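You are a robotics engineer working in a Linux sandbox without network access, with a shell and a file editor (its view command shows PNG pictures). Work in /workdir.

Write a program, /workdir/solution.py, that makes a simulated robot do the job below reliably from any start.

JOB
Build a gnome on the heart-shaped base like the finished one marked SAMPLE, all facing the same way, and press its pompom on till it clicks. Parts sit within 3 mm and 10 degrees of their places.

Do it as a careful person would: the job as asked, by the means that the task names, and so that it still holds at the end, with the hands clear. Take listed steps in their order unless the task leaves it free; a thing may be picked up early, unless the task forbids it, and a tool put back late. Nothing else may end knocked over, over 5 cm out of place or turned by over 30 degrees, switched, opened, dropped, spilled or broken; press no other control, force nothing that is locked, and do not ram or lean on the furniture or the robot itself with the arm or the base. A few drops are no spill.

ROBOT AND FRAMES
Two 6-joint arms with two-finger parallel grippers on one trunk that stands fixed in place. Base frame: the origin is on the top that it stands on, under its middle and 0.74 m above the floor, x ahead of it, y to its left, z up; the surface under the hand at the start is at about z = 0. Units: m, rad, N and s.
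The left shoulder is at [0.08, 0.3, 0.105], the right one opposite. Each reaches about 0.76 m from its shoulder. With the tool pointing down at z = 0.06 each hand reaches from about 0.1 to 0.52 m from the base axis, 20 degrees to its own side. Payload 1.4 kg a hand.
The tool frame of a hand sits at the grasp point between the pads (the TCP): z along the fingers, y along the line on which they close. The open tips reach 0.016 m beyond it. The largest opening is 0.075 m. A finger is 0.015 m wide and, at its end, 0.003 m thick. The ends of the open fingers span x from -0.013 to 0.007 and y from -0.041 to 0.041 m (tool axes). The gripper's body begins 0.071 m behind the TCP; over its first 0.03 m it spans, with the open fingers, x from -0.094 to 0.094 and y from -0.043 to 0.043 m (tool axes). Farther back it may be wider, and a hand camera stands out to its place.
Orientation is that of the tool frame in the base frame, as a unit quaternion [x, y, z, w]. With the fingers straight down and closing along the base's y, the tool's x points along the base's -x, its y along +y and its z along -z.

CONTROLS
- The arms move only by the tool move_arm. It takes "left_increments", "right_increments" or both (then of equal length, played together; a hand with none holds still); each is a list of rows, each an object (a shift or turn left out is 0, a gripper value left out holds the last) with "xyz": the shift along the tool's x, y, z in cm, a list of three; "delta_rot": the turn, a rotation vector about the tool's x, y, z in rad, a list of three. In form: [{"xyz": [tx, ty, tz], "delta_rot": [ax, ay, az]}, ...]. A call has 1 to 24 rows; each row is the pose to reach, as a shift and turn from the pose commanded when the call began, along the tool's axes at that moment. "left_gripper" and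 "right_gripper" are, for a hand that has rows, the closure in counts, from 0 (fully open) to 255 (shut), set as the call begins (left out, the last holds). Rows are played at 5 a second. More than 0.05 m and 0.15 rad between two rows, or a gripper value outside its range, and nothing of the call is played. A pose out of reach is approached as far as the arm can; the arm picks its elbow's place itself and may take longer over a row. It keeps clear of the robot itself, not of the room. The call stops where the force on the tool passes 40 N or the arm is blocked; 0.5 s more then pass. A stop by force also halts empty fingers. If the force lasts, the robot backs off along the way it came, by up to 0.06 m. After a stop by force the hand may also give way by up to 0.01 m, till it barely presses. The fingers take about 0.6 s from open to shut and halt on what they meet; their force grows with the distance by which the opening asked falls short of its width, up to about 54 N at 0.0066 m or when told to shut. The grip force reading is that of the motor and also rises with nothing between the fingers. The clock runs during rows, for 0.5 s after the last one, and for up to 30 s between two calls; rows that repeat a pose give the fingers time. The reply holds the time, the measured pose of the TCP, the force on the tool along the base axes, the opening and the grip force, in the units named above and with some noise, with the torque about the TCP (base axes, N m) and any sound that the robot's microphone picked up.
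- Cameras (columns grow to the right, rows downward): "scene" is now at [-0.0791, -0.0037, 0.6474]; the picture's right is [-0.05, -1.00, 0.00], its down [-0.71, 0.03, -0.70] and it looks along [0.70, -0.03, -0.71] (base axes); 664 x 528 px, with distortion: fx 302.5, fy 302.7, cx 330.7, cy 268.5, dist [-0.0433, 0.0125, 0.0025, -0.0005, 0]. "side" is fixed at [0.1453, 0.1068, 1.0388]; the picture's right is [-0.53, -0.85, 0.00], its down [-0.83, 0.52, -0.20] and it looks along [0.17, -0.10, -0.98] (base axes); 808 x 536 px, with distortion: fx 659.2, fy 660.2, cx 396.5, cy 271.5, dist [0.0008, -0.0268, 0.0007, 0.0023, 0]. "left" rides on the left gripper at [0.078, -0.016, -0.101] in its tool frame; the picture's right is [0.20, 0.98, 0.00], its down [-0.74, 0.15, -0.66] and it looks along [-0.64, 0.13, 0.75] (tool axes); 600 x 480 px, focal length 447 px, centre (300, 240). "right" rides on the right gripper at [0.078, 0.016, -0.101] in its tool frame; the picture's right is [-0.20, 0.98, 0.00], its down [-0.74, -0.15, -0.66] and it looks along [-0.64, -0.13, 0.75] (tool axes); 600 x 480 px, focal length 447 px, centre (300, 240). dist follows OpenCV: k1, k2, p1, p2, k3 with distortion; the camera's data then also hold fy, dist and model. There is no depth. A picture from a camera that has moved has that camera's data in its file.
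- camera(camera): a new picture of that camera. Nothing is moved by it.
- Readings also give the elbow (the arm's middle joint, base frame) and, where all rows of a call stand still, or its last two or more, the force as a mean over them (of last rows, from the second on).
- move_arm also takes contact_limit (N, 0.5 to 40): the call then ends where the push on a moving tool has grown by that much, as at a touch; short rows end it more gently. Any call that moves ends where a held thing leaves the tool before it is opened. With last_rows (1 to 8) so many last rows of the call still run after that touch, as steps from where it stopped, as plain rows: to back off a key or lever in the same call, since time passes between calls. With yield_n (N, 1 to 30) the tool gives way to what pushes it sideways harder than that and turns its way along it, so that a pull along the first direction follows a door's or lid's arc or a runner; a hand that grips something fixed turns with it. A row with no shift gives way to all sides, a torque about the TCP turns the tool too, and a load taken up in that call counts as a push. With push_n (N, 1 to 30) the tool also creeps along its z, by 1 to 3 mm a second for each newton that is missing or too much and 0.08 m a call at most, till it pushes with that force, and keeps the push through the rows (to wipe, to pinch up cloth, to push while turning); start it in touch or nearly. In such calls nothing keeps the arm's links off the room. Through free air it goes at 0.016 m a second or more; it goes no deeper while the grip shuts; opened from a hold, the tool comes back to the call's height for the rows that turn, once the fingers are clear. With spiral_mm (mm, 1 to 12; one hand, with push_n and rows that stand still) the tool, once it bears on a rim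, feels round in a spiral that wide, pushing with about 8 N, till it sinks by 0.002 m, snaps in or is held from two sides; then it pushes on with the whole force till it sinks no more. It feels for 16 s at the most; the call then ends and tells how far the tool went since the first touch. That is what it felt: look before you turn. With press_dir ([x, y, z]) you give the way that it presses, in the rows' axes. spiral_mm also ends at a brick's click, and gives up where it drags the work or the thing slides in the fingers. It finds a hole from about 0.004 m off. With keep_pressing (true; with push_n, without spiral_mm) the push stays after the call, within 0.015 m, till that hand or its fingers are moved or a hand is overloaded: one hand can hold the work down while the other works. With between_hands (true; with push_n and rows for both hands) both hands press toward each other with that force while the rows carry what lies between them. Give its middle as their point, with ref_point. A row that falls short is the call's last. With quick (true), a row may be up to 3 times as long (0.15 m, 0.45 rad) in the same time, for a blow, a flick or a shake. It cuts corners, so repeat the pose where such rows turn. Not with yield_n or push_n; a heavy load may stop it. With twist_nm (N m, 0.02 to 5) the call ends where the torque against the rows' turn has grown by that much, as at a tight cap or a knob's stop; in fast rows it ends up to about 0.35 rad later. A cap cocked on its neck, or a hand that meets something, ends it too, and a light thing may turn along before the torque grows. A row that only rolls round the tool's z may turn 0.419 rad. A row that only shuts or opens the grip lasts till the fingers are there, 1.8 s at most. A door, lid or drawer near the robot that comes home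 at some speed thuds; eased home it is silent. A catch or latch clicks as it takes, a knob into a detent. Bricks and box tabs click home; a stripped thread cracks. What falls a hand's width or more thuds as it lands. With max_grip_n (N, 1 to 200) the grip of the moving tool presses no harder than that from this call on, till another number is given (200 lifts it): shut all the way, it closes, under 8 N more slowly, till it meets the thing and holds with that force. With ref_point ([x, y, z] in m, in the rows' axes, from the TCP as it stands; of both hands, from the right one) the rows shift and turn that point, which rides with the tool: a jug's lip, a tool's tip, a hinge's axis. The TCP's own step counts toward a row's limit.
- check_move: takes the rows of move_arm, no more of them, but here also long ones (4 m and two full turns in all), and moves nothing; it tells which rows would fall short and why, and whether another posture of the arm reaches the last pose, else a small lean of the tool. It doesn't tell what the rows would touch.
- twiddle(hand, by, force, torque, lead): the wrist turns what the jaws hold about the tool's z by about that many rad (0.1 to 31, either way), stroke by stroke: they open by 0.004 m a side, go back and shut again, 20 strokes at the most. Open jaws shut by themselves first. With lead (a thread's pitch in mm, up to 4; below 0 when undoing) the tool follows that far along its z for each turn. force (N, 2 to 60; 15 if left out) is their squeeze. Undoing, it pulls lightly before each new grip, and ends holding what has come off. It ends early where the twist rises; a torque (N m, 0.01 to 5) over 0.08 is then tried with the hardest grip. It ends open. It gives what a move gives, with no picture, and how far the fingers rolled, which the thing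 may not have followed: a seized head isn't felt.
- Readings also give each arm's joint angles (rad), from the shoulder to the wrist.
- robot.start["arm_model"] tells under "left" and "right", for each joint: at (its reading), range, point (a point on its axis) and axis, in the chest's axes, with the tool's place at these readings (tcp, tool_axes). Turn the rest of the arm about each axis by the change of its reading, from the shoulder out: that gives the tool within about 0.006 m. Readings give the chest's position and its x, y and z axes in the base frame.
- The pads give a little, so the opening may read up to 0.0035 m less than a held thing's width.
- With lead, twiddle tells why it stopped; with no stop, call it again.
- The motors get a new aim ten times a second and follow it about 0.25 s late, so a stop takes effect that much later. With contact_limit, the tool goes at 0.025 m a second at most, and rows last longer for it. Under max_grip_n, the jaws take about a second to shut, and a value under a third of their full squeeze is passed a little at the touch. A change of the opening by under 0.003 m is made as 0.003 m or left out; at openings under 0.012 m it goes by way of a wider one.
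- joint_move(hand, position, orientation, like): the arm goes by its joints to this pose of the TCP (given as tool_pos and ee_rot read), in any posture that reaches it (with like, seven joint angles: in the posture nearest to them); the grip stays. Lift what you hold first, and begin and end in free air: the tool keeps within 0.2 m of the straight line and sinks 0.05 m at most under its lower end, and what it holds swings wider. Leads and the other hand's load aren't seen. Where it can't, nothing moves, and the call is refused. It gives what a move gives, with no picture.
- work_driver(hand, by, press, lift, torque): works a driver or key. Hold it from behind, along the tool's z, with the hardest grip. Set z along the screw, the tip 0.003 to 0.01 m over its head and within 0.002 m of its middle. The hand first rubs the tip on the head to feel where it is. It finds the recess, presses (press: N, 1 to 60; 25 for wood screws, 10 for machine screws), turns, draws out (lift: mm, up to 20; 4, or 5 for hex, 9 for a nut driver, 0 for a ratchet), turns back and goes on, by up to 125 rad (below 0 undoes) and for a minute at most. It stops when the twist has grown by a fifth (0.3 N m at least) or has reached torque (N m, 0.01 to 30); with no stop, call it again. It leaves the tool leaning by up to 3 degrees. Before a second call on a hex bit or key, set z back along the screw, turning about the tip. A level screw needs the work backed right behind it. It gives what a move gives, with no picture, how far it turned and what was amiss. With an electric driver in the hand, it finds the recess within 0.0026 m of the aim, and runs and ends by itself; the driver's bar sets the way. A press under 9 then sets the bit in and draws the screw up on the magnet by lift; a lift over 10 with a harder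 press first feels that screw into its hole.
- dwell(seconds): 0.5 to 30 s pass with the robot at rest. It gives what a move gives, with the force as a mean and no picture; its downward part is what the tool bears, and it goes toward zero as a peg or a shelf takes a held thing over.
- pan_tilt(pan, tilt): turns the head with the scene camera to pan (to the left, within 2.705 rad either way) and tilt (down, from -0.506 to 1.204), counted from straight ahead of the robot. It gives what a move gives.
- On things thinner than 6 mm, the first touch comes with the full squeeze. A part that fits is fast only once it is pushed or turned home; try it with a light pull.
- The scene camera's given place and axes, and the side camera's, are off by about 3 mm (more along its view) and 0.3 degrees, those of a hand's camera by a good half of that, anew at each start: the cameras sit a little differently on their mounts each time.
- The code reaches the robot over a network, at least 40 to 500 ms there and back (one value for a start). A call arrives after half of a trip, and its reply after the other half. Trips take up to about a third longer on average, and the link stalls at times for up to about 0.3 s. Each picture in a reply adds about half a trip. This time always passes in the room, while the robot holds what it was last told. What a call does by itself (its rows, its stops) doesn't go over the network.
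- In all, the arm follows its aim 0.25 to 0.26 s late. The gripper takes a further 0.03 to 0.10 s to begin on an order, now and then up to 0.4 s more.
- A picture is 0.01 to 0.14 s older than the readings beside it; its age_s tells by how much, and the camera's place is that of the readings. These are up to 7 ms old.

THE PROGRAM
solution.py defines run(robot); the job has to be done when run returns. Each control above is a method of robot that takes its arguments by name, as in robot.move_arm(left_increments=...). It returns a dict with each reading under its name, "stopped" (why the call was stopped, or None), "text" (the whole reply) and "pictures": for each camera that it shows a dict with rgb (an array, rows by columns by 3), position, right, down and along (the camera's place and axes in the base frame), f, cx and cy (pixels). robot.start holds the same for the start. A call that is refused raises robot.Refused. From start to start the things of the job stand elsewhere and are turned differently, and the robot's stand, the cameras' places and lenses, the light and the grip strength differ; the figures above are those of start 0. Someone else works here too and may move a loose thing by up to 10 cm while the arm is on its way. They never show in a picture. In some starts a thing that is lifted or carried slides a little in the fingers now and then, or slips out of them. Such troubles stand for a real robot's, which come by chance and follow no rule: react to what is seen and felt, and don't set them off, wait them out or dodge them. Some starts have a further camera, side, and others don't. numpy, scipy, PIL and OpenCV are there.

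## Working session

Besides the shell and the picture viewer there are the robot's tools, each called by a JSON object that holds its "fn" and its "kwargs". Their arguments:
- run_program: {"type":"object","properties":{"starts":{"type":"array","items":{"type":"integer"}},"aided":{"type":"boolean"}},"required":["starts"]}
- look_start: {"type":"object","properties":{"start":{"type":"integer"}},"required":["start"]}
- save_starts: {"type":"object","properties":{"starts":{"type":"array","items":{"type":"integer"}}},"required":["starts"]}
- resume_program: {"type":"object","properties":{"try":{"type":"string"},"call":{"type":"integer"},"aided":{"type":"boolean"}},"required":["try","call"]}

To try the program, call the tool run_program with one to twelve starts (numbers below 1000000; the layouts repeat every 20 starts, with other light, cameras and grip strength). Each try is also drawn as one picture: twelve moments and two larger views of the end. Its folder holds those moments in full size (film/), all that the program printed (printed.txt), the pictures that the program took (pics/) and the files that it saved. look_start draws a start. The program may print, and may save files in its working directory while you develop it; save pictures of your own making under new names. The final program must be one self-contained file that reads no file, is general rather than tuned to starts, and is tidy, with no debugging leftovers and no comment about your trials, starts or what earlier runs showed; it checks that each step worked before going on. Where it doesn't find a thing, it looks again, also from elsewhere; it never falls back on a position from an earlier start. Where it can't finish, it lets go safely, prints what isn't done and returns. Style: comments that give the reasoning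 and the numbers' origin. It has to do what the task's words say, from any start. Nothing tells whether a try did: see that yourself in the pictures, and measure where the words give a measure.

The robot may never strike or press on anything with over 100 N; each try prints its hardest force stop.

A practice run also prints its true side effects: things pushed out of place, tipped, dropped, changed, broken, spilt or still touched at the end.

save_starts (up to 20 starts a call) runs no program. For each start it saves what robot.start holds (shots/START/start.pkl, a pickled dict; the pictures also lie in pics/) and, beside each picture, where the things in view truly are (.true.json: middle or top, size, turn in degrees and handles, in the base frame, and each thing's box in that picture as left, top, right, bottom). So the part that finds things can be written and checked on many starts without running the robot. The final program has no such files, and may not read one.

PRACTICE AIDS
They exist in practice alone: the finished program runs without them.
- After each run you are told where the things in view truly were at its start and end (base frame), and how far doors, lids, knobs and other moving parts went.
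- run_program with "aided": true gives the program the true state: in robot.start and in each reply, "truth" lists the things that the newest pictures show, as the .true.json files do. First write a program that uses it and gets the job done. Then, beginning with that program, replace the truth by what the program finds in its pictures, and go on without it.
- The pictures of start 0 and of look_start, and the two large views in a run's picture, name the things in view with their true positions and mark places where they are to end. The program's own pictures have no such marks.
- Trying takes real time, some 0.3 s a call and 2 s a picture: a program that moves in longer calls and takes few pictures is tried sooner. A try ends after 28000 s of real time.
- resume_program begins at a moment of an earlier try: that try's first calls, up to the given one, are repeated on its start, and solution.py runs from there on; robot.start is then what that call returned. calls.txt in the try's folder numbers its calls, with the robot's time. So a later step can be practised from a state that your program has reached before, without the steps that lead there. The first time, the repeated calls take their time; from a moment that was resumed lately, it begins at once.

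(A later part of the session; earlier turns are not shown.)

```bash
cd /workdir; cat src/60_search* src/70_room* src/75_arms*
```

```text
# ---------------------------------------------------------------- search
# Colours are log(red / green), log(green / blue) and log brightness, each less that of the
# grey table, which takes out the light and the camera's cast. Given are mean and deviation.

COLOURS = {"base": ((0.11, 0.24, 0.18), (0.05, 0.06, 0.28)), "board": ((0.20, 0.335, -0.1), (0.05, 0.06, 0.25)),
           "shoes": ((0.03, 0, -1.1), (0.12, 0.12, 0.35)), "body": ((0.05, -0.08, 0), (0.06, 0.04, 0.25)),
           "beard": ((0, 0, 0.33), (0.06, 0.06, 0.18)), "nose": ((0.17, 0.16, 0.19), (0.06, 0.06, 0.25)),
           "stake": ((0.54, -0.17, -0.07), (0.15, 0.08, 0.3)), "hat": ((0.75, -0.05, -0.44), (0.25, 0.12, 0.35)),
           "pompom": ((0.24, -0.12, 0.25), (0.1, 0.06, 0.3)), "plinth": ((-0.045, -0.085, -0.23), (0.04, 0.04, 0.25))}


def heart_paint(height):
    edge = mirrored(HEART)[::2] - [0, 10]
    return [("base", 1, level(np.vstack([0.85 * edge, 0.4 * edge]) + [0, 10], height)),
            ("base", -1, level(1.2 * edge + [0, 10], height))]


def board_paint(height):
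    edge = np.vstack([rectangle(190, 200), rectangle(190, 70), rectangle(70, 200)])
    return [("board", 1, level(0.87 * edge, height)), ("board", -1, level(1.2 * edge, height))]


def part_paint(name, inner, radius, height):
    return [(name, 1, np.array(inner, float)), (name, -1, level(circle(radius, corners=8), height))]


# Points of each thing that have its colour (weight 1), and points round it that do not (-1).
PAINT = {
    "base": heart_paint(20),
    "sample": heart_paint(50) + [("hat", 1, np.array([(*POST, z) for z in (150, 165, 180, 195)])),
                                 ("plinth", 1, level(mirrored([[40, -75], [80, -75], [80, -45]]), 30))],
    "beard board": board_paint(15),
    "hat board": board_paint(28),
    "shoes": part_paint("shoes", np.vstack([level(circle(13, corners=4), 14), level(rectangle(32, 16, (0, -30)), 9)]),
                        60, 8),
    "body": part_paint("body", level(circle(14, corners=6), 28), 50, 28),
    "beard": part_paint("beard", np.vstack([level(circle(14, corners=6), 10), [(0, -25, 8), (0, -35, 0)]]), 60, 6),
    "nose": part_paint("nose", level(circle(3, corners=4), 16), 18, 16),
    "stake": part_paint("stake", [(x, 0, z) for x in (-16, 16) for z in (84, 93)], 45, 85),
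    "hat": part_paint("hat", [(0, 0, 40), (0, 0, 55), *level(circle(10, corners=4), 18)], 50, 25),
    "pompom": part_paint("pompom", level(circle(5, corners=4), 12), 24, 12),
}
ROUND = ("body", "nose", "hat", "pompom")
NEAREST_WALL = 0.46
TABLE_TOP = np.mgrid[0.06:0.68:0.004, -0.58:0.58:0.004]


def ground(belief, spots):
    """Height of what a part would stand on at each spot: a board or the table."""
    height = np.zeros(len(spots))
    for board in set(BOARD_HEIGHT) & set(belief.things()):
        local = put(inv(belief.pose(board)), level(spots, 0))
        height[np.all(abs(local[:, :2]) < (0.095, 0.1), 1)] = BOARD_HEIGHT[board]
    return height


def find_wall(belief, picture):
    """The y of the wall on the left, less 5 mm. It meets the table in an edge along x, beyond the board."""
    corners = put(belief.pose("beard board"), MODELS["beard board"][0].points)
    nearest = max(NEAREST_WALL, corners[:, 1].max() + 0.04)
    x, y = np.mgrid[0.2:0.67:0.005, nearest - 0.01:0.72:0.002]
    pixels = picture.project(belief.pose("scene camera"), np.dstack([x, y, 0 * x]))
    colours = cv2.remap(np.log(np.float32(picture.rgb) + 4), np.float32(pixels), None, cv2.INTER_LINEAR)
    steps = (colours[:, 3:] - colours[:, :-3]) * picture.inside(pixels[:, 3:], 12)[..., None]
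    # Shadows are soft, so only a step that its neighbours lack counts. An arm's outline crosses just here and there.
    sharp = steps[:, 6:-6] - (steps[:, 12:] + steps[:, :-12]) / 2
    strength = norm(sharp.clip(-0.06, 0.06).mean(0), 1)
    return y[0, strength.argmax()] + 0.005 if strength.max() > 0.015 else nearest


class Search:
    """Looks for one thing by its colours, in those parts of a picture that no other thing explains."""

    def __init__(self, belief, picture, camera, name):
        self.belief, self.picture, self.camera, self.name = belief, picture, camera, name
        self.eye = belief.pose(camera)
        # A board is nearly square: the parts on it tell its front.
        self.paint = PAINT[name] + [(part, 0.3, PAINT[part][0][2] + spot) for part, (board, spot) in STOCK.items()
                                    if board == name and belief.parent.get(part, name) == name]
        logs = np.log(cv2.GaussianBlur(picture.rgb.astype(np.float32), (0, 0), 1) + 4)
        colours = np.dstack([logs[..., 0] - logs[..., 1], logs[..., 1] - logs[..., 2], logs.mean(2)])
        # Most of the table is bare, so the median is its own colour.
        pixels = picture.project(self.eye, level(TABLE_TOP[:, 10::5, 30:-30:5].reshape(2, -1).T, 0))
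        u, v = pixels[picture.inside(pixels)].astype(int).T
        colours -= np.median(colours[v, u], 0)
        free = self.unexplained()
        self.likeness = {key: free * np.exp(-0.5 * (((colours - COLOURS[key][0]) / COLOURS[key][1]) ** 2).sum(2))
                         for key, _, _ in self.paint}

    def unexplained(self):
        belief, free = self.belief, np.ones(self.picture.rgb.shape[:2], np.float32)
        skipped = belief.family(self.name) + list(BOARD_HEIGHT) * (self.name in SEAT)
        for other in set(belief.things() + ["left fingers", "right fingers"]) - set(skipped):
            for piece in belief.model(other):
                points = put(belief.pose(other), piece.points)
                if ((points - self.eye[:3, 3]) @ self.eye[:3, 2]).min() > 0.01:
                    cv2.fillConvexPoly(free, cv2.convexHull(np.int32(self.picture.project(self.eye, points))), 0)
        for x, y, z, radius in np.vstack([link_spheres(hand, belief.q[hand]) for hand in SIDE]):
            depth = ([x, y, z] - self.eye[:3, 3]) @ self.eye[:3, 2]
            if depth > 0.1:
                u, v = self.picture.project(self.eye, np.array([x, y, z]))
                cv2.circle(free, (int(u), int(v)), int(radius * self.picture.f / depth), 0, -1)
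        return free

    def share(self, paint, spots, R):
        """How much of the paint is seen if the thing stands at each of the spots, turned by R."""
        total = 0
        for colour, weight, points in paint:
            pixels = self.picture.project(self.eye, spots[:, None] + points @ R.T * MM)
            u, v = np.round(pixels).astype(int).clip(0, self.picture.size - 1).T
            total = total + weight * (self.likeness[colour][v, u].T * self.picture.inside(pixels, 0)).mean(1)
        return total / sum(weight for _, weight, _ in paint if weight > 0)

    def share_where_believed(self):
        T = self.belief.pose(self.name)
        return self.share(self.paint, T[:3, 3] + level(circle(3 * MM, corners=6), 0), T[:3, :3]).max()

    def places(self):
        step = 1 if self.name in SEAT else 2
        spots = TABLE_TOP[:, ::step, ::step].reshape(2, -1).T
        spots = np.c_[spots, ground(self.belief, spots) * (self.name in SEAT)]
        yaws = np.zeros(1) if self.name in ROUND else np.arange(36) * 10 * DEG
        rough = np.max([self.share(self.paint, spots, rot_z(yaw)) for yaw in yaws[::6]], 0)
        spots = spots[np.argsort(-rough)[:800]]
        scores = np.array([self.share(self.paint, spots, rot_z(yaw)) for yaw in yaws])
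        found = []
        while len(found) < 5 and scores.max() > 0.2:
            k, i = np.unravel_index(scores.argmax(), scores.shape)
            found.append((scores[k, i], standing(*spots[i], yaws[k])))
            scores[np.ix_(abs(wrap(yaws - yaws[k])) < 25 * DEG, norm(spots - spots[i], 1) < 0.02)] = 0
        return found

    def best(self):
        """The likeliest pose anywhere on the table and the boards, or None. The edges decide among the few best."""
        doubt = np.diag(sigmas((5, 5, 0.5), (0.2, 0.2, 0.1 if self.name in ROUND else 7)) ** 2)
        screens, rated = self.belief.screens(self.name), []
        for share, T in self.places():
            match = Match(self.picture, self.eye, MODELS[self.name], T, doubt, screens)
            if match.quality > 0.45 or self.name in SEAT:
                rated.append((share + match.quality * (0.4 if self.name in SEAT else 1),
                              nudged(T, match.twist) if match.quality > 0.45 else T))
        return max(rated, key=lambda entry: entry[0])[1] if rated else None


# ---------------------------------------------------------------- free room
# An arm is a cloud of spheres (x, y, z, radius). The fingers are exact; the rest is padded,
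# the more the farther it is from them, so that one least clearance serves for all of it.

@lru_cache(32)
def hand_spheres(hand, opening):
    spheres = []
    for z in (15.6, 12, 8, 4, 0, -5, -11, -18, -26, -36, -48):
        low, high, inner, outer = (np.interp(-z, -FINGER[:, 0], FINGER[:, k]) for k in range(1, 5))
        spheres += [(x, side * (opening / MM / 2 + y), z, 0.4 + max(0, -z) / 25) for side in (1, -1)
                    for y in (inner, outer) for x in np.linspace(low, high, 3 + int(max(0, -z) / 15))]
    spheres += [(x, y, -73, 16) for x in np.linspace(-85, 10, 8) for y in np.linspace(-54, 54, 9)]
    spheres += [(-44, 0, z, 40) for z in (-105, -135, -166)]
    # The camera, a cube of 26 mm, and its stalk.
    spheres += [(80, -16 * SIDE[hand], -106, 23)] + [(x, -16 * SIDE[hand], -108, 13) for x in (5, 25, 45)]
    return np.array(spheres) * MM


def link_spheres(hand, q):
    _, (foot, shoulder, elbow, wrist, centre, _), _ = linkage(hand, q)
    points = np.vstack([np.linspace(centre, wrist, 2), np.linspace(wrist, elbow, 6)[1:],
                        np.linspace(elbow, shoulder, 5)[1:], foot + np.outer((0.03, 0.07, 0.11), UP)])
    # check_move keeps the hand 65 mm from the axis of the arm's foot.
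    return np.c_[points, [0.047] * 11 + [0.065] * 3]


def spheres_at(T, spheres):
    return np.c_[put(T, spheres[:, :3]), spheres[:, 3]]


def gap(spheres, others):
    apart = cdist(spheres[:, :3], others[:, :3]) - others[:, 3]
    return apart.min(1) - spheres[:, 3]


def surface(name):
    """Some points on a thing, as spheres."""
    points = np.vstack([piece.points[::len(piece.points) // 40 + 1] for piece in MODELS[name]
                        if isinstance(piece, Solid)])
    return np.c_[points, np.zeros(len(points))]


# The head's mast, and the least x of the wall behind the table.
MAST = np.array([[-0.05, 0, z, 0.05] for z in np.arange(0, 0.7, 0.06)])
FARTHEST = 0.67


class Room:
    """What one arm must keep clear of, as now believed. `touching` are things that it is meant to touch."""

    def __init__(self, belief, hand, opening=None, touching=(), loaded=True, other_q=None):
        self.belief, self.hand, other = belief, hand, OTHER[hand]
        self.own = self.cloud(hand, belief.opening[hand] if opening is None else opening, loaded)
        other_q = belief.q[other] if other_q is None else other_q
        self.other = np.vstack([spheres_at(belief.tool_at(other, other_q), self.cloud(other, belief.opening[other])),
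                                link_spheres(other, other_q)])
        # The robot stops its arms short of each other by itself, so these keep 12 mm more.
        self.other = np.vstack([self.other + [0, 0, 0, 0.012], MAST])
        self.outposts = self.other[self.other[:, 3] > 0.03]
        self.things = [(MODELS[name], inv(belief.pose(name))) for name in belief.things()
                       if belief.root(name) is None and name not in touching]

    def cloud(self, hand, opening, loaded=True):
        back = inv(self.belief.pose(hand))
        return np.vstack([hand_spheres(hand, round(opening, 3))]
                         + [spheres_at(back @ self.belief.pose(name), surface(name))
                            for name in self.belief.family(hand)[1:] if loaded])

    def clearance(self, postures):
        """The least distance to anything, for each posture."""
        hands = np.array([spheres_at(self.belief.tool_at(self.hand, q), self.own) for q in postures])
        links = np.array([link_spheres(self.hand, q) for q in postures])
        own_arm = [gap(hand[hand[:, 3] > 0.01], link[-6:]).min() for hand, link in zip(hands, links)]
        spheres = np.concatenate([hands, links[:, :7]], 1).reshape(-1, 4)
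        points = spheres[:, :3]
        free = np.min([points[:, 2], FARTHEST - points[:, 0], self.belief.wall - points[:, 1]], 0)
        for model, back in self.things:
            local = put(back, points)
            near = np.flatnonzero(norm(local[:, :2], 1) < 0.2)
            for piece in model:
                if isinstance(piece, Solid):
                    free[near] = np.minimum(free[near], piece.distance(local[near]))
        free -= spheres[:, 3]
        near = np.flatnonzero(gap(spheres, self.outposts) < 0.13)
        free[near] = np.minimum(free[near], gap(spheres[near], self.other))
        return np.minimum(free.reshape(len(postures), -1).min(1), own_arm)

    def sweep(self, start, end):
        """How far the hand goes between two postures, counting its turn at a lever of 10 cm."""
        twist = twist_to(forward(self.hand, end), forward(self.hand, start))
        return norm(twist[:3]) + 0.1 * norm(twist[3:])

    def detours(self, q):
        """Postures above a given one and drawn back from it, leaning out as far as the wrist then has to."""
        T = forward(self.hand, q)
        back = unit((arm_foot(self.hand) - T[:3, 3]) * [1, 1, 0])
        for up, away in ((0.03, 0), (0.07, 0), (0.12, 0), (0.18, 0.02), (0.02, 0.07), (0.08, 0.08), (0.15, 0.12)):
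            q = inverse(self.hand, shifted(T, up * UP + away * back))
            yield q.clip(JOINT_MIN + 0.1, JOINT_MAX - 0.1)

    def route(self, goal, wanted=0.012):
        """The shortest of some ways by straight lines in joint space that keeps clear, or None."""
        ends = [self.belief.q[self.hand], goal]
        at_ends = np.minimum(self.clearance(ends) - 1.5 * MM, wanted)
        if at_ends[1] < -MM:
            return None
        postures = [ends[0], *self.detours(ends[0]), *self.detours(goal), parked(self.hand), goal]
        last = len(postures) - 1

        @lru_cache(None)
        def is_free(i, j):
            line = np.linspace(postures[i], postures[j], 3 + int(self.sweep(postures[i], postures[j]) / 0.012))
            # Close to its ends a way need be only about as clear as they are.
            needed = [min(wanted, *(room + 0.15 * self.sweep(q, end) for room, end in zip(at_ends, ends)))
                      for q in line]
            return np.all(self.clearance(line) > needed)

        lengths = np.array([[self.sweep(a, b) + 0.03 for b in postures] for a in postures])
        while True:
            total, before = dijkstra(lengths, indices=0, return_predecessors=True)
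            if np.isinf(total[last]):
                return None
            way = [last]
            while way[0]:
                way.insert(0, before[way[0]])
            blocked = next(((i, j) for i, j in zip(way, way[1:]) if not is_free(i, j)), None)
            if blocked is None:
                return [postures[i] for i in way[1:]]
            lengths[blocked] = lengths[blocked[::-1]] = np.inf


def parked(hand):
    """High and out to the side, where the arm hides nothing from the head. The left one stays short of any wall."""
    azimuth, spot = (0.3, (0.22, 0.36, 0.22)) if hand == "left" else (-0.65, (0.24, -0.44, 0.21))
    return inverse(hand, pose(attitude(azimuth, 0.5), spot))


# ---------------------------------------------------------------- moving

# Newton metres for each radian that a joint is off its command, as the wrist's force reading shows.
STIFFNESS = np.array([80, 80, 80, 40, 10, 10])


class Trouble(Exception):
    """A step did not work. The things are looked over again before the next try."""


class Lag:
    """How far each joint stays behind its command: by its sag, and by its friction in the way it last went.

    Both grow with the lever of the weight on the joint; the numbers are fitted to the joints' readings.
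    A small Kalman filter per joint follows the rest: an offset that wanders, and a factor on the friction.
    """

    FRICTION = np.array([3.7, 3, 10, 6.8, 4.7, 6.3]) * 1e-3
    FRICTION_PER_LEVER = np.array([0, 39, 0, 22, 105, 0]) * 1e-3
    SAG_PER_LEVER = np.array([0, -9.5, -7, -45, -65, 0]) * 1e-3
    WANDER = np.array([2, 2.5, 3.5, 4, 2.5, 2.5]) * 1e-3

    def __init__(self, hand):
        self.hand, self.way, self.values = hand, np.zeros(6), np.c_[np.zeros(6), np.ones(6)]
        self.P = np.array([np.diag([wander, 0.15]) ** 2 for wander in self.WANDER])

    def friction(self, q):
        return self.FRICTION + self.FRICTION_PER_LEVER * abs(weight_levers(self.hand, q))

    def rates(self, q):
        return np.c_[np.ones(6), self.way * self.friction(q)]

    def lead(self, q):
        return self.SAG_PER_LEVER * weight_levers(self.hand, q) + (self.rates(q) * self.values).sum(1)

    def turn(self, q, step):
        """A joint that turns back has to cross its friction; the command does that at three times the pace."""
        self.way = (self.way + 3 * step / self.friction(q)).clip(-1, 1)

    def learn(self, q, miss, went):
        self.P[:, 0, 0] += self.WANDER ** 2 * min(1, 0.12 + 4 * norm(went))
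        PH = np.einsum("jab,jb->ja", self.P, self.rates(q)) * (abs(self.way) > 0.9)[:, None]
        # Each move lands some 3.5 mrad off by chance.
        gain = PH / ((PH * self.rates(q)).sum(1) + 0.0035 ** 2)[:, None]
        # A joint that has not stirred was short by more than it shows.
        miss = miss + 0.003 * self.way * (abs(went) < 0.001)
        self.values = (self.values + gain * miss.clip(-0.015, 0.015)[:, None]).clip([-0.015, 0.5], [0.015, 1.8])
        self.P = self.P - gain[:, :, None] * PH[:, None, :]


class Arms:
    """Moves the arms through joint postures, and tells the belief what they read.

    `goal` is the posture meant. `command` runs ahead of it by the lag; rows count from there.
    """

    def __init__(self, robot, belief):
        self.robot, self.belief, self.reply = robot, belief, robot.start
        self.goal, self.command = dict(belief.q), dict(belief.q)
        self.lag = {hand: Lag(hand) for hand in SIDE}

    def call(self, hand, commands, options):
        back = inv(forward(hand, self.command[hand]))
        rows = [{"xyz": (100 * row[:3, 3]).tolist(), "delta_rot": turn_of(row[:3, :3]).tolist()}
                for row in (back @ forward(hand, q) for q in commands)]
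        self.reply = self.robot.move_arm(**{hand + "_increments": rows}, **options)
        self.command[hand], self.belief.opening[hand] = commands[-1], self.reply[hand + "_gripper_width"]
        # An arm at rest creeps toward its command, by millimetres in a minute.
        self.belief.moved(OTHER[hand], [read_joints(self.reply, OTHER[hand])])
        return read_joints(self.reply, hand)

    def play(self, hand, postures, way=None, free=True, **options):
        """Go through postures and come to rest. What a `free` tool then misses by is due to the lag.

        `way` says which way each joint is to push; at 0 its friction holds it.
        """
        lag, start, commands = self.lag[hand], self.belief.q[hand], [self.command[hand]]
        for q in [*postures, postures[-1]]:
            lag.turn(q, q - self.goal[hand])
            self.goal[hand], lag.way = q, lag.way if way is None else way
            # A row may be 0.05 m and 0.15 rad long.
            step = twist_to(forward(hand, q + lag.lead(q)), forward(hand, commands[-1]))
            count = 1 + int(max(norm(step[:3]) / 0.045, norm(step[3:]) / 0.135))
            commands += list(np.linspace(commands[-1], q + lag.lead(q), count + 1)[1:])
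        for first in range(1, len(commands), 24):
            q = self.call(hand, commands[first:first + 24], options)
            if self.reply["stopped"]:
                # After a stop the robot counts from where the arm is.
                self.belief.moved(hand, [q])
                self.goal[hand], self.command[hand], lag.way = q, q, np.zeros(6)
                raise Trouble(f"the {hand} arm was stopped: {self.reply['stopped']}")
            # Lag alone leaves a joint 0.03 rad short at the most.
            if free and abs(q - commands[first:first + 24][-1]).max() > 0.06:
                self.belief.moved(hand, [self.call(hand, commands[first - 1:first + 24][-2::-1], {})])
                self.goal[hand] = self.command[hand] - lag.lead(q)
                raise Trouble(f"the {hand} arm met something")
        self.belief.moved(hand, np.array(postures) + q - postures[-1])
        if free:
            lag.learn(q, self.goal[hand] - q, q - start)
            self.goal[hand] = q

    def eased(self, hand, start, end, pace=0.04):
        """Rows along a straight line in joint space, starting and ending slowly."""
        poses = [forward(hand, q) for q in np.linspace(start, end, 9)]
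        steps = 8 * np.array([twist_to(b, a) for a, b in zip(poses, poses[1:])])
        count = 1 + int(np.pi / 2 * max(norm(steps[:, :3], 1).max() / pace, norm(steps[:, 3:], 1).max() / (2.6 * pace)))
        return [start + (end - start) * (1 - np.cos(np.pi * (k + 1) / count)) / 2 for k in range(count)]

    def travel(self, hand, goal, opening=None):
        """Go to a posture by a way that is clear of everything; False if there is none."""
        way = Room(self.belief, hand, opening).route(goal)
        if way is None:
            return False
        rows = []
        for q in way:
            rows += self.eased(hand, rows[-1] if rows else self.belief.q[hand], q)
        self.play(hand, rows, **({} if opening is None else {hand + "_gripper": self.counts(opening)}))
        return True

    def follow(self, hand, poses, free=True):
        """Take the tool through true poses."""
        postures = [self.belief.joints_for(hand, T) for T in poses]
        self.play(hand, [q.clip(JOINT_MIN + 0.015, JOINT_MAX - 0.015) for q in postures], free=free)

    def glide(self, hand, T, pace=0.01, free=True):
        """Take the tool in a straight line from its goal to a pose."""
        start = self.belief.tool_at(hand, self.goal[hand])
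        twist = twist_to(T, start)
        count = 1 + int(max(norm(twist[:3]), 0.1 * norm(twist[3:])) / pace)
        self.follow(hand, [nudged(start, twist * (k + 1) / count) for k in range(count)], free)

    def rise(self, hand, height, pace=0.01, free=True):
        self.glide(hand, shifted(self.belief.tool_at(hand, self.goal[hand]), height * UP), pace, free)

    def nudge(self, hand, step, free=True):
        """Turn some joints a little. The others are left to their friction, which holds them dead still."""
        count = 1 + int(abs(step).max() / 0.008)
        self.play(hand, [self.belief.q[hand] + step * (k + 1) / count for k in range(count)], np.sign(step), free)

    def settle(self, hand, frame, target, gauge, tries=10):
        """Bring the tool, or the part that it holds, so near a pose that `gauge` times its miss is within 1.

        Each joint that turns lands a few mrad off, so only those turn that are needed and scatter least.
        """
        belief, friction = self.belief, self.lag[hand].friction(self.belief.q[hand])
        # The more friction a joint has, the farther it jumps when it breaks loose.
        scatter = friction / friction.mean()
        for attempt in range(tries + 1):
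            miss = gauge @ twist_to(target, belief.pose(frame))
            if abs(miss).max() < 1 or attempt == tries:
                return abs(miss).max() < 1
            rates, options = gauge @ belief.joint_effects(hand, frame), []
            for chosen in product((0, 1), repeat=6):
                step = np.linalg.lstsq(rates * chosen, miss, rcond=1e-9)[0] * chosen
                if abs(miss - rates @ step).max() < 0.75 and abs(step).max() < 0.2:
                    options.append((norm(rates * chosen * scatter) + 30 * norm(step), chosen, step))
            if not options:
                return False
            self.nudge(hand, min(options)[2])

    def bear(self, hand, frame, start, force):
        """Push down from the posture `start`, through the origin of a held part, with a force in newtons.

        A soft joint gives way by its torque over its stiffness. Commanding just that keeps the push upright.
        """
        torques = -force * self.belief.joint_effects(hand, frame)[2]
        rows = np.linspace(self.goal[hand], start + torques / STIFFNESS, 4)[1:]
        self.play(hand, rows, np.clip(torques / 0.3, -1, 1), free=False)

    @staticmethod
    def counts(opening):
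        return int(np.clip(round(255 * (1 - opening / FULL_OPENING)), 0, 255))

    def open(self, hand, opening):
        self.play(hand, [self.belief.q[hand]] * 3, np.zeros(6), False, **{hand + "_gripper": self.counts(opening)})

    def shut(self, hand, force):
        """Shut the jaws, which takes them up to 2 s, and give the width between them."""
        self.play(hand, [self.belief.q[hand]] * 8, np.zeros(6), False, max_grip_n=force, **{hand + "_gripper": 255})
        return self.belief.opening[hand]
```

```bash
cd /workdir; cat src/80_plans* src/85_builder*
```

```text
# ---------------------------------------------------------------- grips
# A grip is a pose of the tool in the part's frame. The jaws close level on the part's axis, the
# fingers lean by a pitch and come from an azimuth (0 is from the part's front), in degrees.

def grips(heights, azimuths, pitches, pad=(0, 0, 9), axis=(0, 0)):
    """All such grips, each with its cost: the first azimuth and pitch are the best."""
    found = []
    for (height, azimuth), pitch in product(np.broadcast(heights, azimuths), pitches):
        R = attitude((90 + azimuth) * DEG, pitch * DEG)
        cost = abs(pitch - pitches[0]) / 30 + (abs(azimuth) / 25 if len(azimuths) < 12 else 0)
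        found.append((cost, pose(R, (np.array([*axis, height]) - R @ pad) * MM)))
    return found


ALL_ROUND = range(0, 360, 15)
BALL_PAD = (0.5, 0, 11.5)

# Width between the jaws; height above its seat at which it meets its post, pin or hole; how far
# off it may then be along its own x and y (all in metres); the grips.
Handling = namedtuple("Handling", "width entry play grips")
HANDLING = {
    # Coming in aslant, a finger has to pass over a toe, so those grips are higher.
    "shoes": Handling(42 * MM, (POST_TOP - 20) * MM, (1.3 * MM,) * 2,
                      grips((13, 13, 13, 16.5, 16.5, 19.5, 19.5), (0, 10, -10, 20, -20, 30, -30), (50, 43, 36, 28, 20))),
    "body": Handling(55 * MM, (POST_TOP - 36) * MM, (1.3 * MM,) * 2, grips(20, ALL_ROUND, (42, 50, 35))),
    "beard": Handling(45.1 * MM, (POST_TOP - 91) * MM, (1.3 * MM,) * 2, grips(11.4, (0, 8, -8, 15, -15), (36, 43, 28, 50))),
    "nose": Handling(19 * MM, 7.05 * MM, (0.75 * MM,) * 2, grips(16, ALL_ROUND, (30, 38, 22, 46), BALL_PAD)),
    "stake": Handling(54.2 * MM, 13 * MM, (0.45 * MM, 0.5 * MM), grips(89, (0,), (12, 20, 5, 28, 36, 44))),
    "hat": Handling(44.5 * MM, (POST_TOP - 103) * MM, (1.3 * MM,) * 2, grips(13, ALL_ROUND, (46, 53, 40))),
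    "pompom": Handling(24.9 * MM, 8.9 * MM, (0.75 * MM,) * 2, grips(11.5, ALL_ROUND, (42, 50, 34, 58), BALL_PAD)),
    "base": Handling(9 * MM, 0, 0, grips(118, (0, 90, 180, 270) * 3, (36, 28, 44, 52), axis=POST)[:16]),
}
Plan = namedtuple("Plan", "cost hand grip opening turn")

# A part is carried, and an empty hand comes in, this far above where it would touch.
HEADROOM = 0.02
LIFT = 0.04


def opening_for(name):
    return min(FULL_OPENING, HANDLING[name].width + 0.03)


def seat_of(belief, name, turn=0.0):
    parent, spot = SEAT[name]
    return belief.pose(parent) @ offset(spot) @ standing(0, 0, 0, turn)


def column(belief, hand, T, heights):
    """Postures for a pose of the tool raised by each of the heights, or None if one is out of reach."""
    postures = [belief.joints_for(hand, shifted(T, height * UP), 0.05) for height in heights]
    return None if any(q is None for q in postures) else postures


def strain(postures, clearance):
    """Cost of postures that come near a limit of the joints or near anything else."""
    postures = np.array(postures)
    spare = np.minimum(postures - JOINT_MIN, JOINT_MAX - postures).min()
    return max(0, 1 - spare / 0.25) + 0.6 * abs(postures[:, 4] - np.pi / 2).max() + max(0, 1 - clearance / 0.008)


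def lowest_release(room, T, entry):
    """How far above its seat the hand has to let a part go, for the post not to meet the gripper; or None."""
    for height in np.arange(0, min(0.036, entry / 3), 0.004):
        postures = column(room.belief, room.hand, T, [height])
        if postures and room.clearance(postures)[0] > (0.004 if height else 0.0008):
            return height
    return None


def ways_to_set(room, name, grip):
    """(cost, turn) for each way in which a part held by this grip can be set in its place."""
    entry = HANDLING[name].entry
    for turn in np.array(ALL_ROUND if name in BALL_HEIGHT else [0]) * DEG:
        T = seat_of(room.belief, name, turn) @ grip
        # The hand comes from the gnome's front half, so that it doesn't hide the nose's hole behind the post.
        if name == "nose" and T[:3, 2] @ seat_of(room.belief, name)[:3, 1] < 0.2:
            continue
        postures = column(room.belief, room.hand, T, (entry / 2, entry + HEADROOM))
        drop = lowest_release(room, T, entry) if postures else None
        if drop is not None:
            yield drop / 0.025 + strain(postures, room.clearance(postures).min()), turn


def plan_for(belief, name):
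    """The best hand and grip that take a part from where it is and set it in its place, or None."""
    plans, opening = [], opening_for(name)
    for hand in SIDE:
        alone = belief.supposing(postures={OTHER[hand]: parked(OTHER[hand])})
        taking = Room(alone, hand, opening)
        setting = Room(alone, hand, HANDLING[name].width + 0.002, touching=[name])
        for cost, grip in HANDLING[name].grips:
            postures = column(belief, hand, belief.pose(name) @ grip, (0, HEADROOM, LIFT))
            clearance = taking.clearance(postures).min() if postures else 0
            if clearance > 0.0012:
                plans += [Plan(cost + strain(postures, clearance) + more, hand, grip, opening, turn)
                          for more, turn in ways_to_set(setting, name, grip)]
    return min(plans, key=lambda plan: plan.cost, default=None)


# ---------------------------------------------------------------- turning the base

def sweep_of(start, shift, turn, count):
    """Poses of the base while it is shifted and turned evenly."""
    return [nudged(start, np.r_[shift, 0, 0, 0, turn] * share) for share in np.linspace(0, 1, count)]


def plate_clearance(belief, poses):
    rim = np.vstack([put(T, level(mirrored(HEART), z) * MM) for T in poses for z in (10, 20)])
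    return min(piece.distance(put(inv(belief.pose(name)), rim)).min() for name in belief.things()
               if name not in belief.family("base") and belief.root(name) is None
               for piece in MODELS[name] if isinstance(piece, Solid))


def plan_turn(belief, shift, turn):
    """The best hand and grip on the post for shifting and turning the base, or None."""
    plans, opening = [], opening_for("base")
    poses = sweep_of(belief.pose("base"), shift, turn, 5)
    for hand in SIDE:
        alone = belief.supposing(postures={OTHER[hand]: parked(OTHER[hand])})
        for cost, grip in HANDLING["base"].grips:
            columns = [column(belief, hand, T @ grip, (0, 0.03)) for T in poses]
            if all(columns):
                clearance = min(Room(alone.supposing({"base": poses[k]}), hand, opening).clearance(columns[k]).min()
                                for k in (0, 2, 4))
                if clearance > 0.003:
                    plans.append(Plan(cost + strain(sum(columns, []), clearance), hand, grip, opening, turn))
    return min(plans, key=lambda plan: plan.cost, default=None)


# ---------------------------------------------------------------- viewpoints

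def view_merit(belief, lens, hand, q, names, focus, beside):
    """How much of the named things a posture shows; best seen crosswise to a camera at `beside`."""
    belief = belief.supposing(postures={hand: q})
    eye = belief.pose(hand + " camera")
    merit = sum(np.log(3 + len(outline(lens, eye, MODELS[name], belief.pose(name), belief.screens(name), 4)[0]))
                for name in names)
    ray = unit(focus - eye[:3, 3])
    if beside is not None:
        merit += 2 * np.log(0.1 + norm(np.cross(unit(ray * [1, 1, 0]), unit((focus - beside) * [1, 1, 0]))))
        around = focus + level(circle(0.012, corners=8), 0.003)
        merit -= 4 * hidden(around, eye, belief.screens(names[0])).mean()
    # Looking down by 30 degrees shows both the heights of things and their tops.
    return merit - ((np.arcsin(-ray[2]) - 30 * DEG) / (30 * DEG)) ** 2


def viewpoints(belief, lens, hand, names, focus, beside=None, others=()):
    """(merit, posture) for a hand's camera to watch things from, best first. `others`: the other arm's postures."""
    rooms = [Room(belief, hand, FULL_OPENING, other_q=q) for q in (belief.q[OTHER[hand]], *others)]
    mount, found = belief.local[hand + " camera"], []
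    plane = np.arctan2(*(focus - arm_foot(hand))[1::-1])
    for azimuth, pitch, distance, dip in product(range(-84, 85, 12), (15, 28, 40, 52), (0.21, 0.25, 0.29, 0.34), (0.1, 0.3)):
        R = attitude(plane + azimuth * DEG, pitch * DEG) @ mount[:3, :3]
        # The fingers hide the picture's lower part, so the focus goes above its middle.
        q = belief.joints_for(hand, pose(R, focus - distance * R @ unit([0, -dip, 1])) @ inv(mount), 0.08)
        if q is not None and all(room.clearance([q])[0] > 0.018 for room in rooms):
            found.append((view_merit(belief, lens, hand, q, names, focus, beside), q))
    return sorted(found, key=lambda view: -view[0])


# ---------------------------------------------------------------- the job

# How far a thing may be off without notice: sliding in the fingers, standing free, or seated.
SLIDE = sigmas(3, 5)
NUDGE = sigmas((4, 4, 0.1), (0.05, 0.05, 4))
RATTLE = sigmas((0.4, 0.4, 4), (1, 1, 2))
GRIP_FORCE = 40
# Pan and tilt of the head. The first view holds the whole table; the others are for looking again.
HEAD_VIEWS = ((-0.08, 0.9), (-0.5, 0.95), (0.35, 0.95), (0, 1.15), (-0.1, 0.7))


class Builder:
    def __init__(self, robot):
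        self.robot, self.belief = robot, Belief(robot.start)
        self.arms = Arms(robot, self.belief)
        self.lens = {hand: Picture(robot.start["pictures"][hand]) for hand in SIDE}
        self.head_view, self.seated, self.acquainted, self.plan = None, [], False, None
        self.lost = {"nose"}

    # ------------------------------------------------------------ looking

    def picture(self, camera):
        return Picture(self.robot.camera(camera=camera)["pictures"][camera])

    def leeway(self, name):
        return SLIDE if self.belief.parent[name] in SIDE else RATTLE if name in self.seated else NUDGE

    def look(self, hand, *wanted):
        """Learn from a hand's camera. Gives the things that it shows where they are now believed."""
        belief, camera = self.belief, hand + " camera"
        picture = self.picture(hand)
        if not belief.family(hand)[1:]:
            belief.see(picture, camera, hand + " fingers")
        return belief.see_all(picture, camera, {name: self.leeway(name) for name in belief.things()}, wanted)

    def expect(self, hand, *names):
        missing = set(names) - self.look(hand, *names)
        self.lost |= missing
        if missing:
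            raise Trouble(f"the {hand} camera doesn't show the {' and the '.join(names)}")

    def watch(self, hand, names, focus, beside=None, others=(), near=None):
        """Bring a hand's camera to a view of some things, if possible one close to the posture `near`."""
        belief = self.belief
        near, room = belief.q[hand] if near is None else near, Room(belief, hand)
        views = viewpoints(belief, self.lens[hand], hand, names, focus, beside, others)
        for _, q in sorted(views, key=lambda view: 3 * room.sweep(view[1], near) - view[0])[:6]:
            if self.arms.travel(hand, q, FULL_OPENING):
                return
        raise Trouble(f"the {hand} camera can't be brought to the {names[0]}")

    def locate(self, picture, name):
        """Find a thing in the head's picture: where it was, or else anywhere."""
        belief = self.belief
        if name in STOCK and name not in belief.local and STOCK[name][0] in belief.local:
            belief.place(name, STOCK[name][0], offset(STOCK[name][1]), sigmas((1, 1, 0.2), (0.1, 0.1, 1)))
        search = Search(belief, picture, "scene camera", name)
        if name in belief.local:
            if name not in SEAT and belief.see(picture, "scene camera", name, NUDGE):
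                return True
            if name in SEAT and name not in self.lost:
                return True
        T = search.best()
        if T is None or name == "nose" and search.places()[0][0] < 0.55:
            return name == "nose"
        if name == "nose" and norm(twist_to(T, belief.pose("beard board") @ offset(STOCK[name][1]))[:2]) < 0.015:
            self.lost.discard(name)
            return True
        if name in ROUND:
            T = standing(*T[:3, 3], yaw_of(belief.pose(STOCK[name][0])))
        self.lost.discard(name)
        belief.sight(name, "scene camera", T, sigmas((3, 3, 0.2), (0.05, 0.05, 4)))
        belief.see(picture, "scene camera", name)
        return True

    def survey(self):
        """Look the table over from the head, with the arms out of the way."""
        belief = self.belief
        for hand in SIDE:
            self.go(hand, parked(hand))
        missing = [name for name in ("beard board", "hat board", "base", "sample", *SEAT)
                   if name not in self.seated and not (name in belief.local and belief.root(name))]
        for view in HEAD_VIEWS:
            if view != self.head_view:
                self.robot.pan_tilt(pan=view[0], tilt=view[1])
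            picture = self.picture("scene")
            if view != self.head_view:
                belief.place("scene camera", None, picture.told, sigmas(4, 0.35))
            self.head_view = view
            missing = [name for name in missing if not self.locate(picture, name)]
            if not self.acquainted and view == HEAD_VIEWS[0] and "beard board" not in missing:
                belief.wall = find_wall(belief, picture)
            if not missing:
                return
        raise Trouble(f"the {' and the '.join(missing)} can't be found")

    # ------------------------------------------------------------ handling

    def go(self, hand, q, opening=None, then=()):
        """Travel to a posture. The other arm is parked if it is in the way of that or of the postures `then`."""
        belief, other = self.belief, OTHER[hand]
        crowded = any(Room(belief, other, other_q=later).clearance([belief.q[other]])[0] < 0.015 for later in (q, *then))
        if crowded or not self.arms.travel(hand, q, opening):
            self.arms.travel(other, parked(other))
            if not self.arms.travel(hand, q, opening):
                raise Trouble(f"the {hand} arm has no clear way")

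    def take(self, name, plan):
        """Close a hand on a thing, looking again at each step down."""
        belief, arms, hand = self.belief, self.arms, plan.hand

        def tool(height):
            return shifted(belief.pose(name) @ plan.grip, height * UP)

        above = belief.joints_for(hand, tool(LIFT))
        if Room(belief, OTHER[hand], other_q=above).clearance([belief.q[OTHER[hand]]])[0] < 0.06:
            self.go(OTHER[hand], parked(OTHER[hand]))
        self.watch(hand, [name], put(belief.pose(name), MODELS[name][0].middle), near=above)
        self.expect(hand, name)
        self.go(hand, belief.joints_for(hand, tool(LIFT)), plan.opening, [belief.joints_for(hand, tool(0))])
        for height in (HEADROOM, 0.005):
            self.expect(hand, name)
            arms.glide(hand, tool(height))
        self.expect(hand, name)
        play = 0.6 if name in BALL_HEIGHT else 1.2
        arms.settle(hand, hand, tool(0), np.diag(1 / sigmas(play, 1.5)))
        width = arms.shut(hand, GRIP_FORCE)
        if not -0.004 < width - HANDLING[name].width < 0.002:
            raise Trouble(f"the {hand} hand closed on {width / MM:.0f} mm, not on the {name}")
        belief.hang(name, hand)
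        belief.loosen(name, sigmas((0.4, 0.8, 0.4), 1))

    def release(self, name, hand, parent):
        belief = self.belief
        belief.hang(name, parent)
        self.arms.open(hand, opening_for(name))
        self.arms.rise(hand, 0.03)

    def turn_base(self, yaw):
        """Turn the base by its post, sliding it on the table."""
        belief, arms = self.belief, self.arms
        for _ in range(5):
            turn = wrap(yaw - yaw_of(belief.pose("base")))
            if abs(turn) < 3 * DEG:
                return
            plan, shift = self.plan_base(turn)
            self.take("base", plan)
            hand, start, grip = plan.hand, belief.pose("base"), inv(belief.local["base"])
            # Drawn up by 6 mm, the soft arm takes most of the base's weight, so that it slides and doesn't tip.
            poses = sweep_of(shifted(start, 0.006 * UP), shift, plan.turn, 3 + int(abs(plan.turn) / 0.08))
            arms.follow(hand, [T @ grip for T in [poses[0], *poses]], free=False)
            self.look(hand, "base")
            level_pose = standing(*belief.pose("base")[:2, 3], -MM, yaw_of(start) + plan.turn)
            arms.glide(hand, level_pose @ inv(belief.local["base"]), 0.003, free=False)
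            self.release("base", hand, None)
            belief.stand("base", 0, sigmas((1.5, 1.5, 0.2), (0.05, 0.05, 1)))
            self.expect(hand, "base")

    def plan_base(self, turn):
        """A grip and a shift for the whole turn, or else for as much of it as can be made."""
        belief = self.belief
        start = belief.pose("base")
        for share in (1, 0.6, 0.35):
            for shift in np.vstack([[0, 0], circle(0.012, corners=8), circle(0.025, corners=8)]):
                if plate_clearance(belief, sweep_of(start, shift, share * turn, 12)[3:]) > 0.012:
                    plan = plan_turn(belief, shift, share * turn)
                    if plan:
                        return plan, shift
                    break
        raise Trouble("there is no room to turn the base")

    def arrange(self, name):
        """Turn the base if a part can't be set well as it stands. Before the hat covers the post,
        the base is turned to face as the sample does."""
        belief = self.belief
        T, final = belief.pose("base"), yaw_of(belief.pose("sample"))
        facing = abs(wrap(yaw_of(T) - final)) < 5 * DEG
        # A turn now costs 0.8, and so does one that remains to be made.
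        options = [(0.8 * (not facing), yaw_of(T))] * int(facing or name not in ("hat", "pompom"))
        options += [(0.8, final)] * (not facing)
        if name not in ("hat", "pompom"):
            options += [(1.6 + abs(more) / 200, final + more * DEG) for more in (-25, 25, -50, 50, -75, 75)]
        best = np.inf, final
        for cost, yaw in sorted(options):
            if cost < best[0] and len(options) > 1:
                plan = plan_for(belief.supposing({"base": standing(*T[:3, 3], yaw)}), name)
                best = min(best, (cost + (plan.cost if plan else np.inf), yaw))
        if "hat" not in self.seated and (len(options) > 1 or not facing):
            self.turn_base(best[1])

    def pick(self, name):
        plan = plan_for(self.belief, name)
        if plan is None:
            raise Trouble(f"no grip reaches the {name} and its place")
        self.take(name, plan)
        self.arms.rise(plan.hand, LIFT)
        self.expect(plan.hand, name)
        return plan

    def inspect(self, name, hand):
        """Look with both hands' cameras at a part and the thing that takes it."""
        wanted = {name, SEAT[name][0]}
        missing = wanted - self.look(hand, *wanted) - self.look(OTHER[hand], *wanted)
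        if missing:
            raise Trouble(f"neither hand's camera shows the {' and the '.join(missing)}")

    def enter(self, name, hand, place):
        """Bring a part's hole over its post, or its peg over its hole, and feel whether it goes in.

        The stroke is made by the shoulder alone: that is nearly upright, and the only line that the arm keeps exactly.
        """
        belief, arms = self.belief, self.arms
        _, entry, play, _ = HANDLING[name]

        def sunk():
            return twist_to(place(entry), belief.pose(name))[2]

        # After a failure it is tried round about, in case the pictures mislead a little.
        for aside in np.vstack([[0, 0], [0, 0], circle(0.6, corners=6)[[0, 3, 1, 4, 2, 5]], circle(1.2, corners=6)]):
            for again in range(5):
                stroke = belief.joint_effects(hand, name)[:, 1]
                gauge = np.diag(1 / np.r_[0.5 * np.array(play), sigmas(2, 1.3)[2:]]) @ both(place(0)[:3, :3].T)
                gauge[:2, 2] -= gauge[:2, :2] @ stroke[:2] / stroke[2]
                hover = nudged(place(entry) @ pose(p=[*(aside * play), 0]), stroke / stroke[2] * 0.004)
                if again and abs(gauge @ twist_to(hover, belief.pose(name))).max() < 1.3:
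                    break
                arms.settle(hand, name, hover, gauge)
                self.inspect(name, hand)
            if abs(gauge @ twist_to(hover, belief.pose(name))).max() > 6:
                raise Trouble(f"the {name} can't be brought over its place")
            start = belief.q[hand]
            # Where it lands on the rim instead, the millimetres too many press with some 0.6 N each.
            for depth in (0.0055, 0.009):
                if sunk() < 0.003:
                    arms.nudge(hand, (sunk() - depth) / stroke[2] * np.eye(6)[1], free=False)
            belief.loosen("base", sigmas((0.2, 0.2, 0), (0, 0, 0.2)))
            belief.loosen(name, sigmas(0.1, 0.2))
            self.inspect(name, hand)
            if sunk() > 0.002:
                return
            arms.nudge(hand, (start - belief.q[hand]) * np.eye(6)[1])
        raise Trouble(f"the {name} doesn't go in")

    def insert(self, name, plan):
        """Set a held part in its place, while the other hand's camera watches from the side."""
        belief, arms = self.belief, self.arms
        hand, watcher, parent = plan.hand, OTHER[plan.hand], SEAT[name][0]
        entry = HANDLING[name].entry

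        def place(height):
            return shifted(seat_of(belief, name, plan.turn), height * UP)

        def tool(height):
            return place(height) @ inv(belief.local[name])

        def miss(height):
            return twist_to(belief.pose(name), place(height))

        low = belief.joints_for(hand, tool(0))
        self.go(hand, belief.joints_for(hand, tool(entry + HEADROOM)), then=[low])
        hovering = belief.supposing(postures={hand: belief.joints_for(hand, tool(entry))})
        self.watch(watcher, [name, parent], place(entry)[:3, 3], hovering.pose(hand + " camera")[:3, 3], [low])
        self.inspect(name, hand)
        arms.glide(hand, tool(entry + 0.007), 0.006)
        self.inspect(name, hand)
        self.enter(name, hand, place)
        drop = lowest_release(Room(belief, hand, touching=[name], loaded=False), tool(0), entry) or 0
        while miss(drop)[2] > 0.002:
            before = miss(drop)[2]
            arms.glide(hand, tool(drop + max(0, before - 0.025)), 0.006, free=before > 0.025)
            if before - miss(drop)[2] < min(0.5 * before, 0.008):
                break
        belief.loosen("base", sigmas((1, 1, 0), (0, 0, 1)))
        self.inspect(name, hand)
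        if name == "pompom":
            self.press(hand)
        self.release(name, hand, parent)
        belief.place(name, parent, inv(belief.pose(parent)) @ place(0), sigmas((0.3, 0.3, 0.2), (0.3, 0.3, 2)))
        belief.loosen("base", sigmas((1, 1, 0), (0, 0, 1)))
        self.seated.append(name)
        self.inspect(name, hand)

    def press(self, hand):
        """Press the pompom on, harder step by step, till it clicks. Such a fit takes 5 to 25 N."""
        arms, start = self.arms, self.belief.q[hand]
        for force in range(4, 36, 3):
            arms.bear(hand, "pompom", start, force)
            if arms.reply.get("heard"):
                break
        clicked = arms.reply.get("heard")
        arms.bear(hand, "pompom", start, 0)
        if not clicked:
            raise Trouble("the pompom doesn't click")

    def held(self, hand):
        return next((name for name in self.belief.things() if self.belief.parent[name] == hand), None)

    def withdraw(self, hand):
        """After trouble: keep a part that is still held, let go of all else, and go straight up."""
        belief, arms, name = self.belief, self.arms, self.held(hand)
        if name is None and norm(belief.q[hand] - parked(hand)) < 0.1:
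            return
        if name in SEAT and abs(arms.shut(hand, GRIP_FORCE) - HANDLING[name].width) > 0.005:
            belief.hang(name, None)
            self.lost.add(name)
        elif name == "base":
            belief.hang(name, None)
            belief.stand(name, 0, NUDGE)
        if self.held(hand) is None and belief.opening[hand] < 0.07:
            arms.open(hand, min(FULL_OPENING, belief.opening[hand] + 0.02))
        T = belief.pose(hand)
        heights = [z for z in np.arange(0, 0.24 - T[2, 3], 0.01) if column(belief, hand, T, [z])]
        if heights:
            arms.rise(hand, heights[-1], 0.015)

    def work(self):
        belief = self.belief
        self.survey()
        if not self.acquainted:
            for hand, names in (("left", ["beard board", "body", "shoes"]), ("right", ["hat board", "hat", "pompom"]),
                                ("right", ["sample"])):
                self.watch(hand, names, belief.pose(names[0])[:3, 3] + 0.03 * UP)
                self.expect(hand, names[0])
            self.acquainted = True
        self.finish()

    def finish(self):
        for name in SEAT:
            if name not in self.seated:
                if not self.belief.root(name):
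                    self.arrange(name)
                    self.plan = self.pick(name)
                self.insert(name, self.plan)
        for hand in SIDE:
            self.go(hand, parked(hand))

    def build(self, first=None):
        for attempt in range(4):
            try:
                if attempt == 0 and first:
                    first()
                    return self.finish()
                for hand in SIDE:
                    self.withdraw(hand)
                return self.work()
            except Trouble as trouble:
                pass
```

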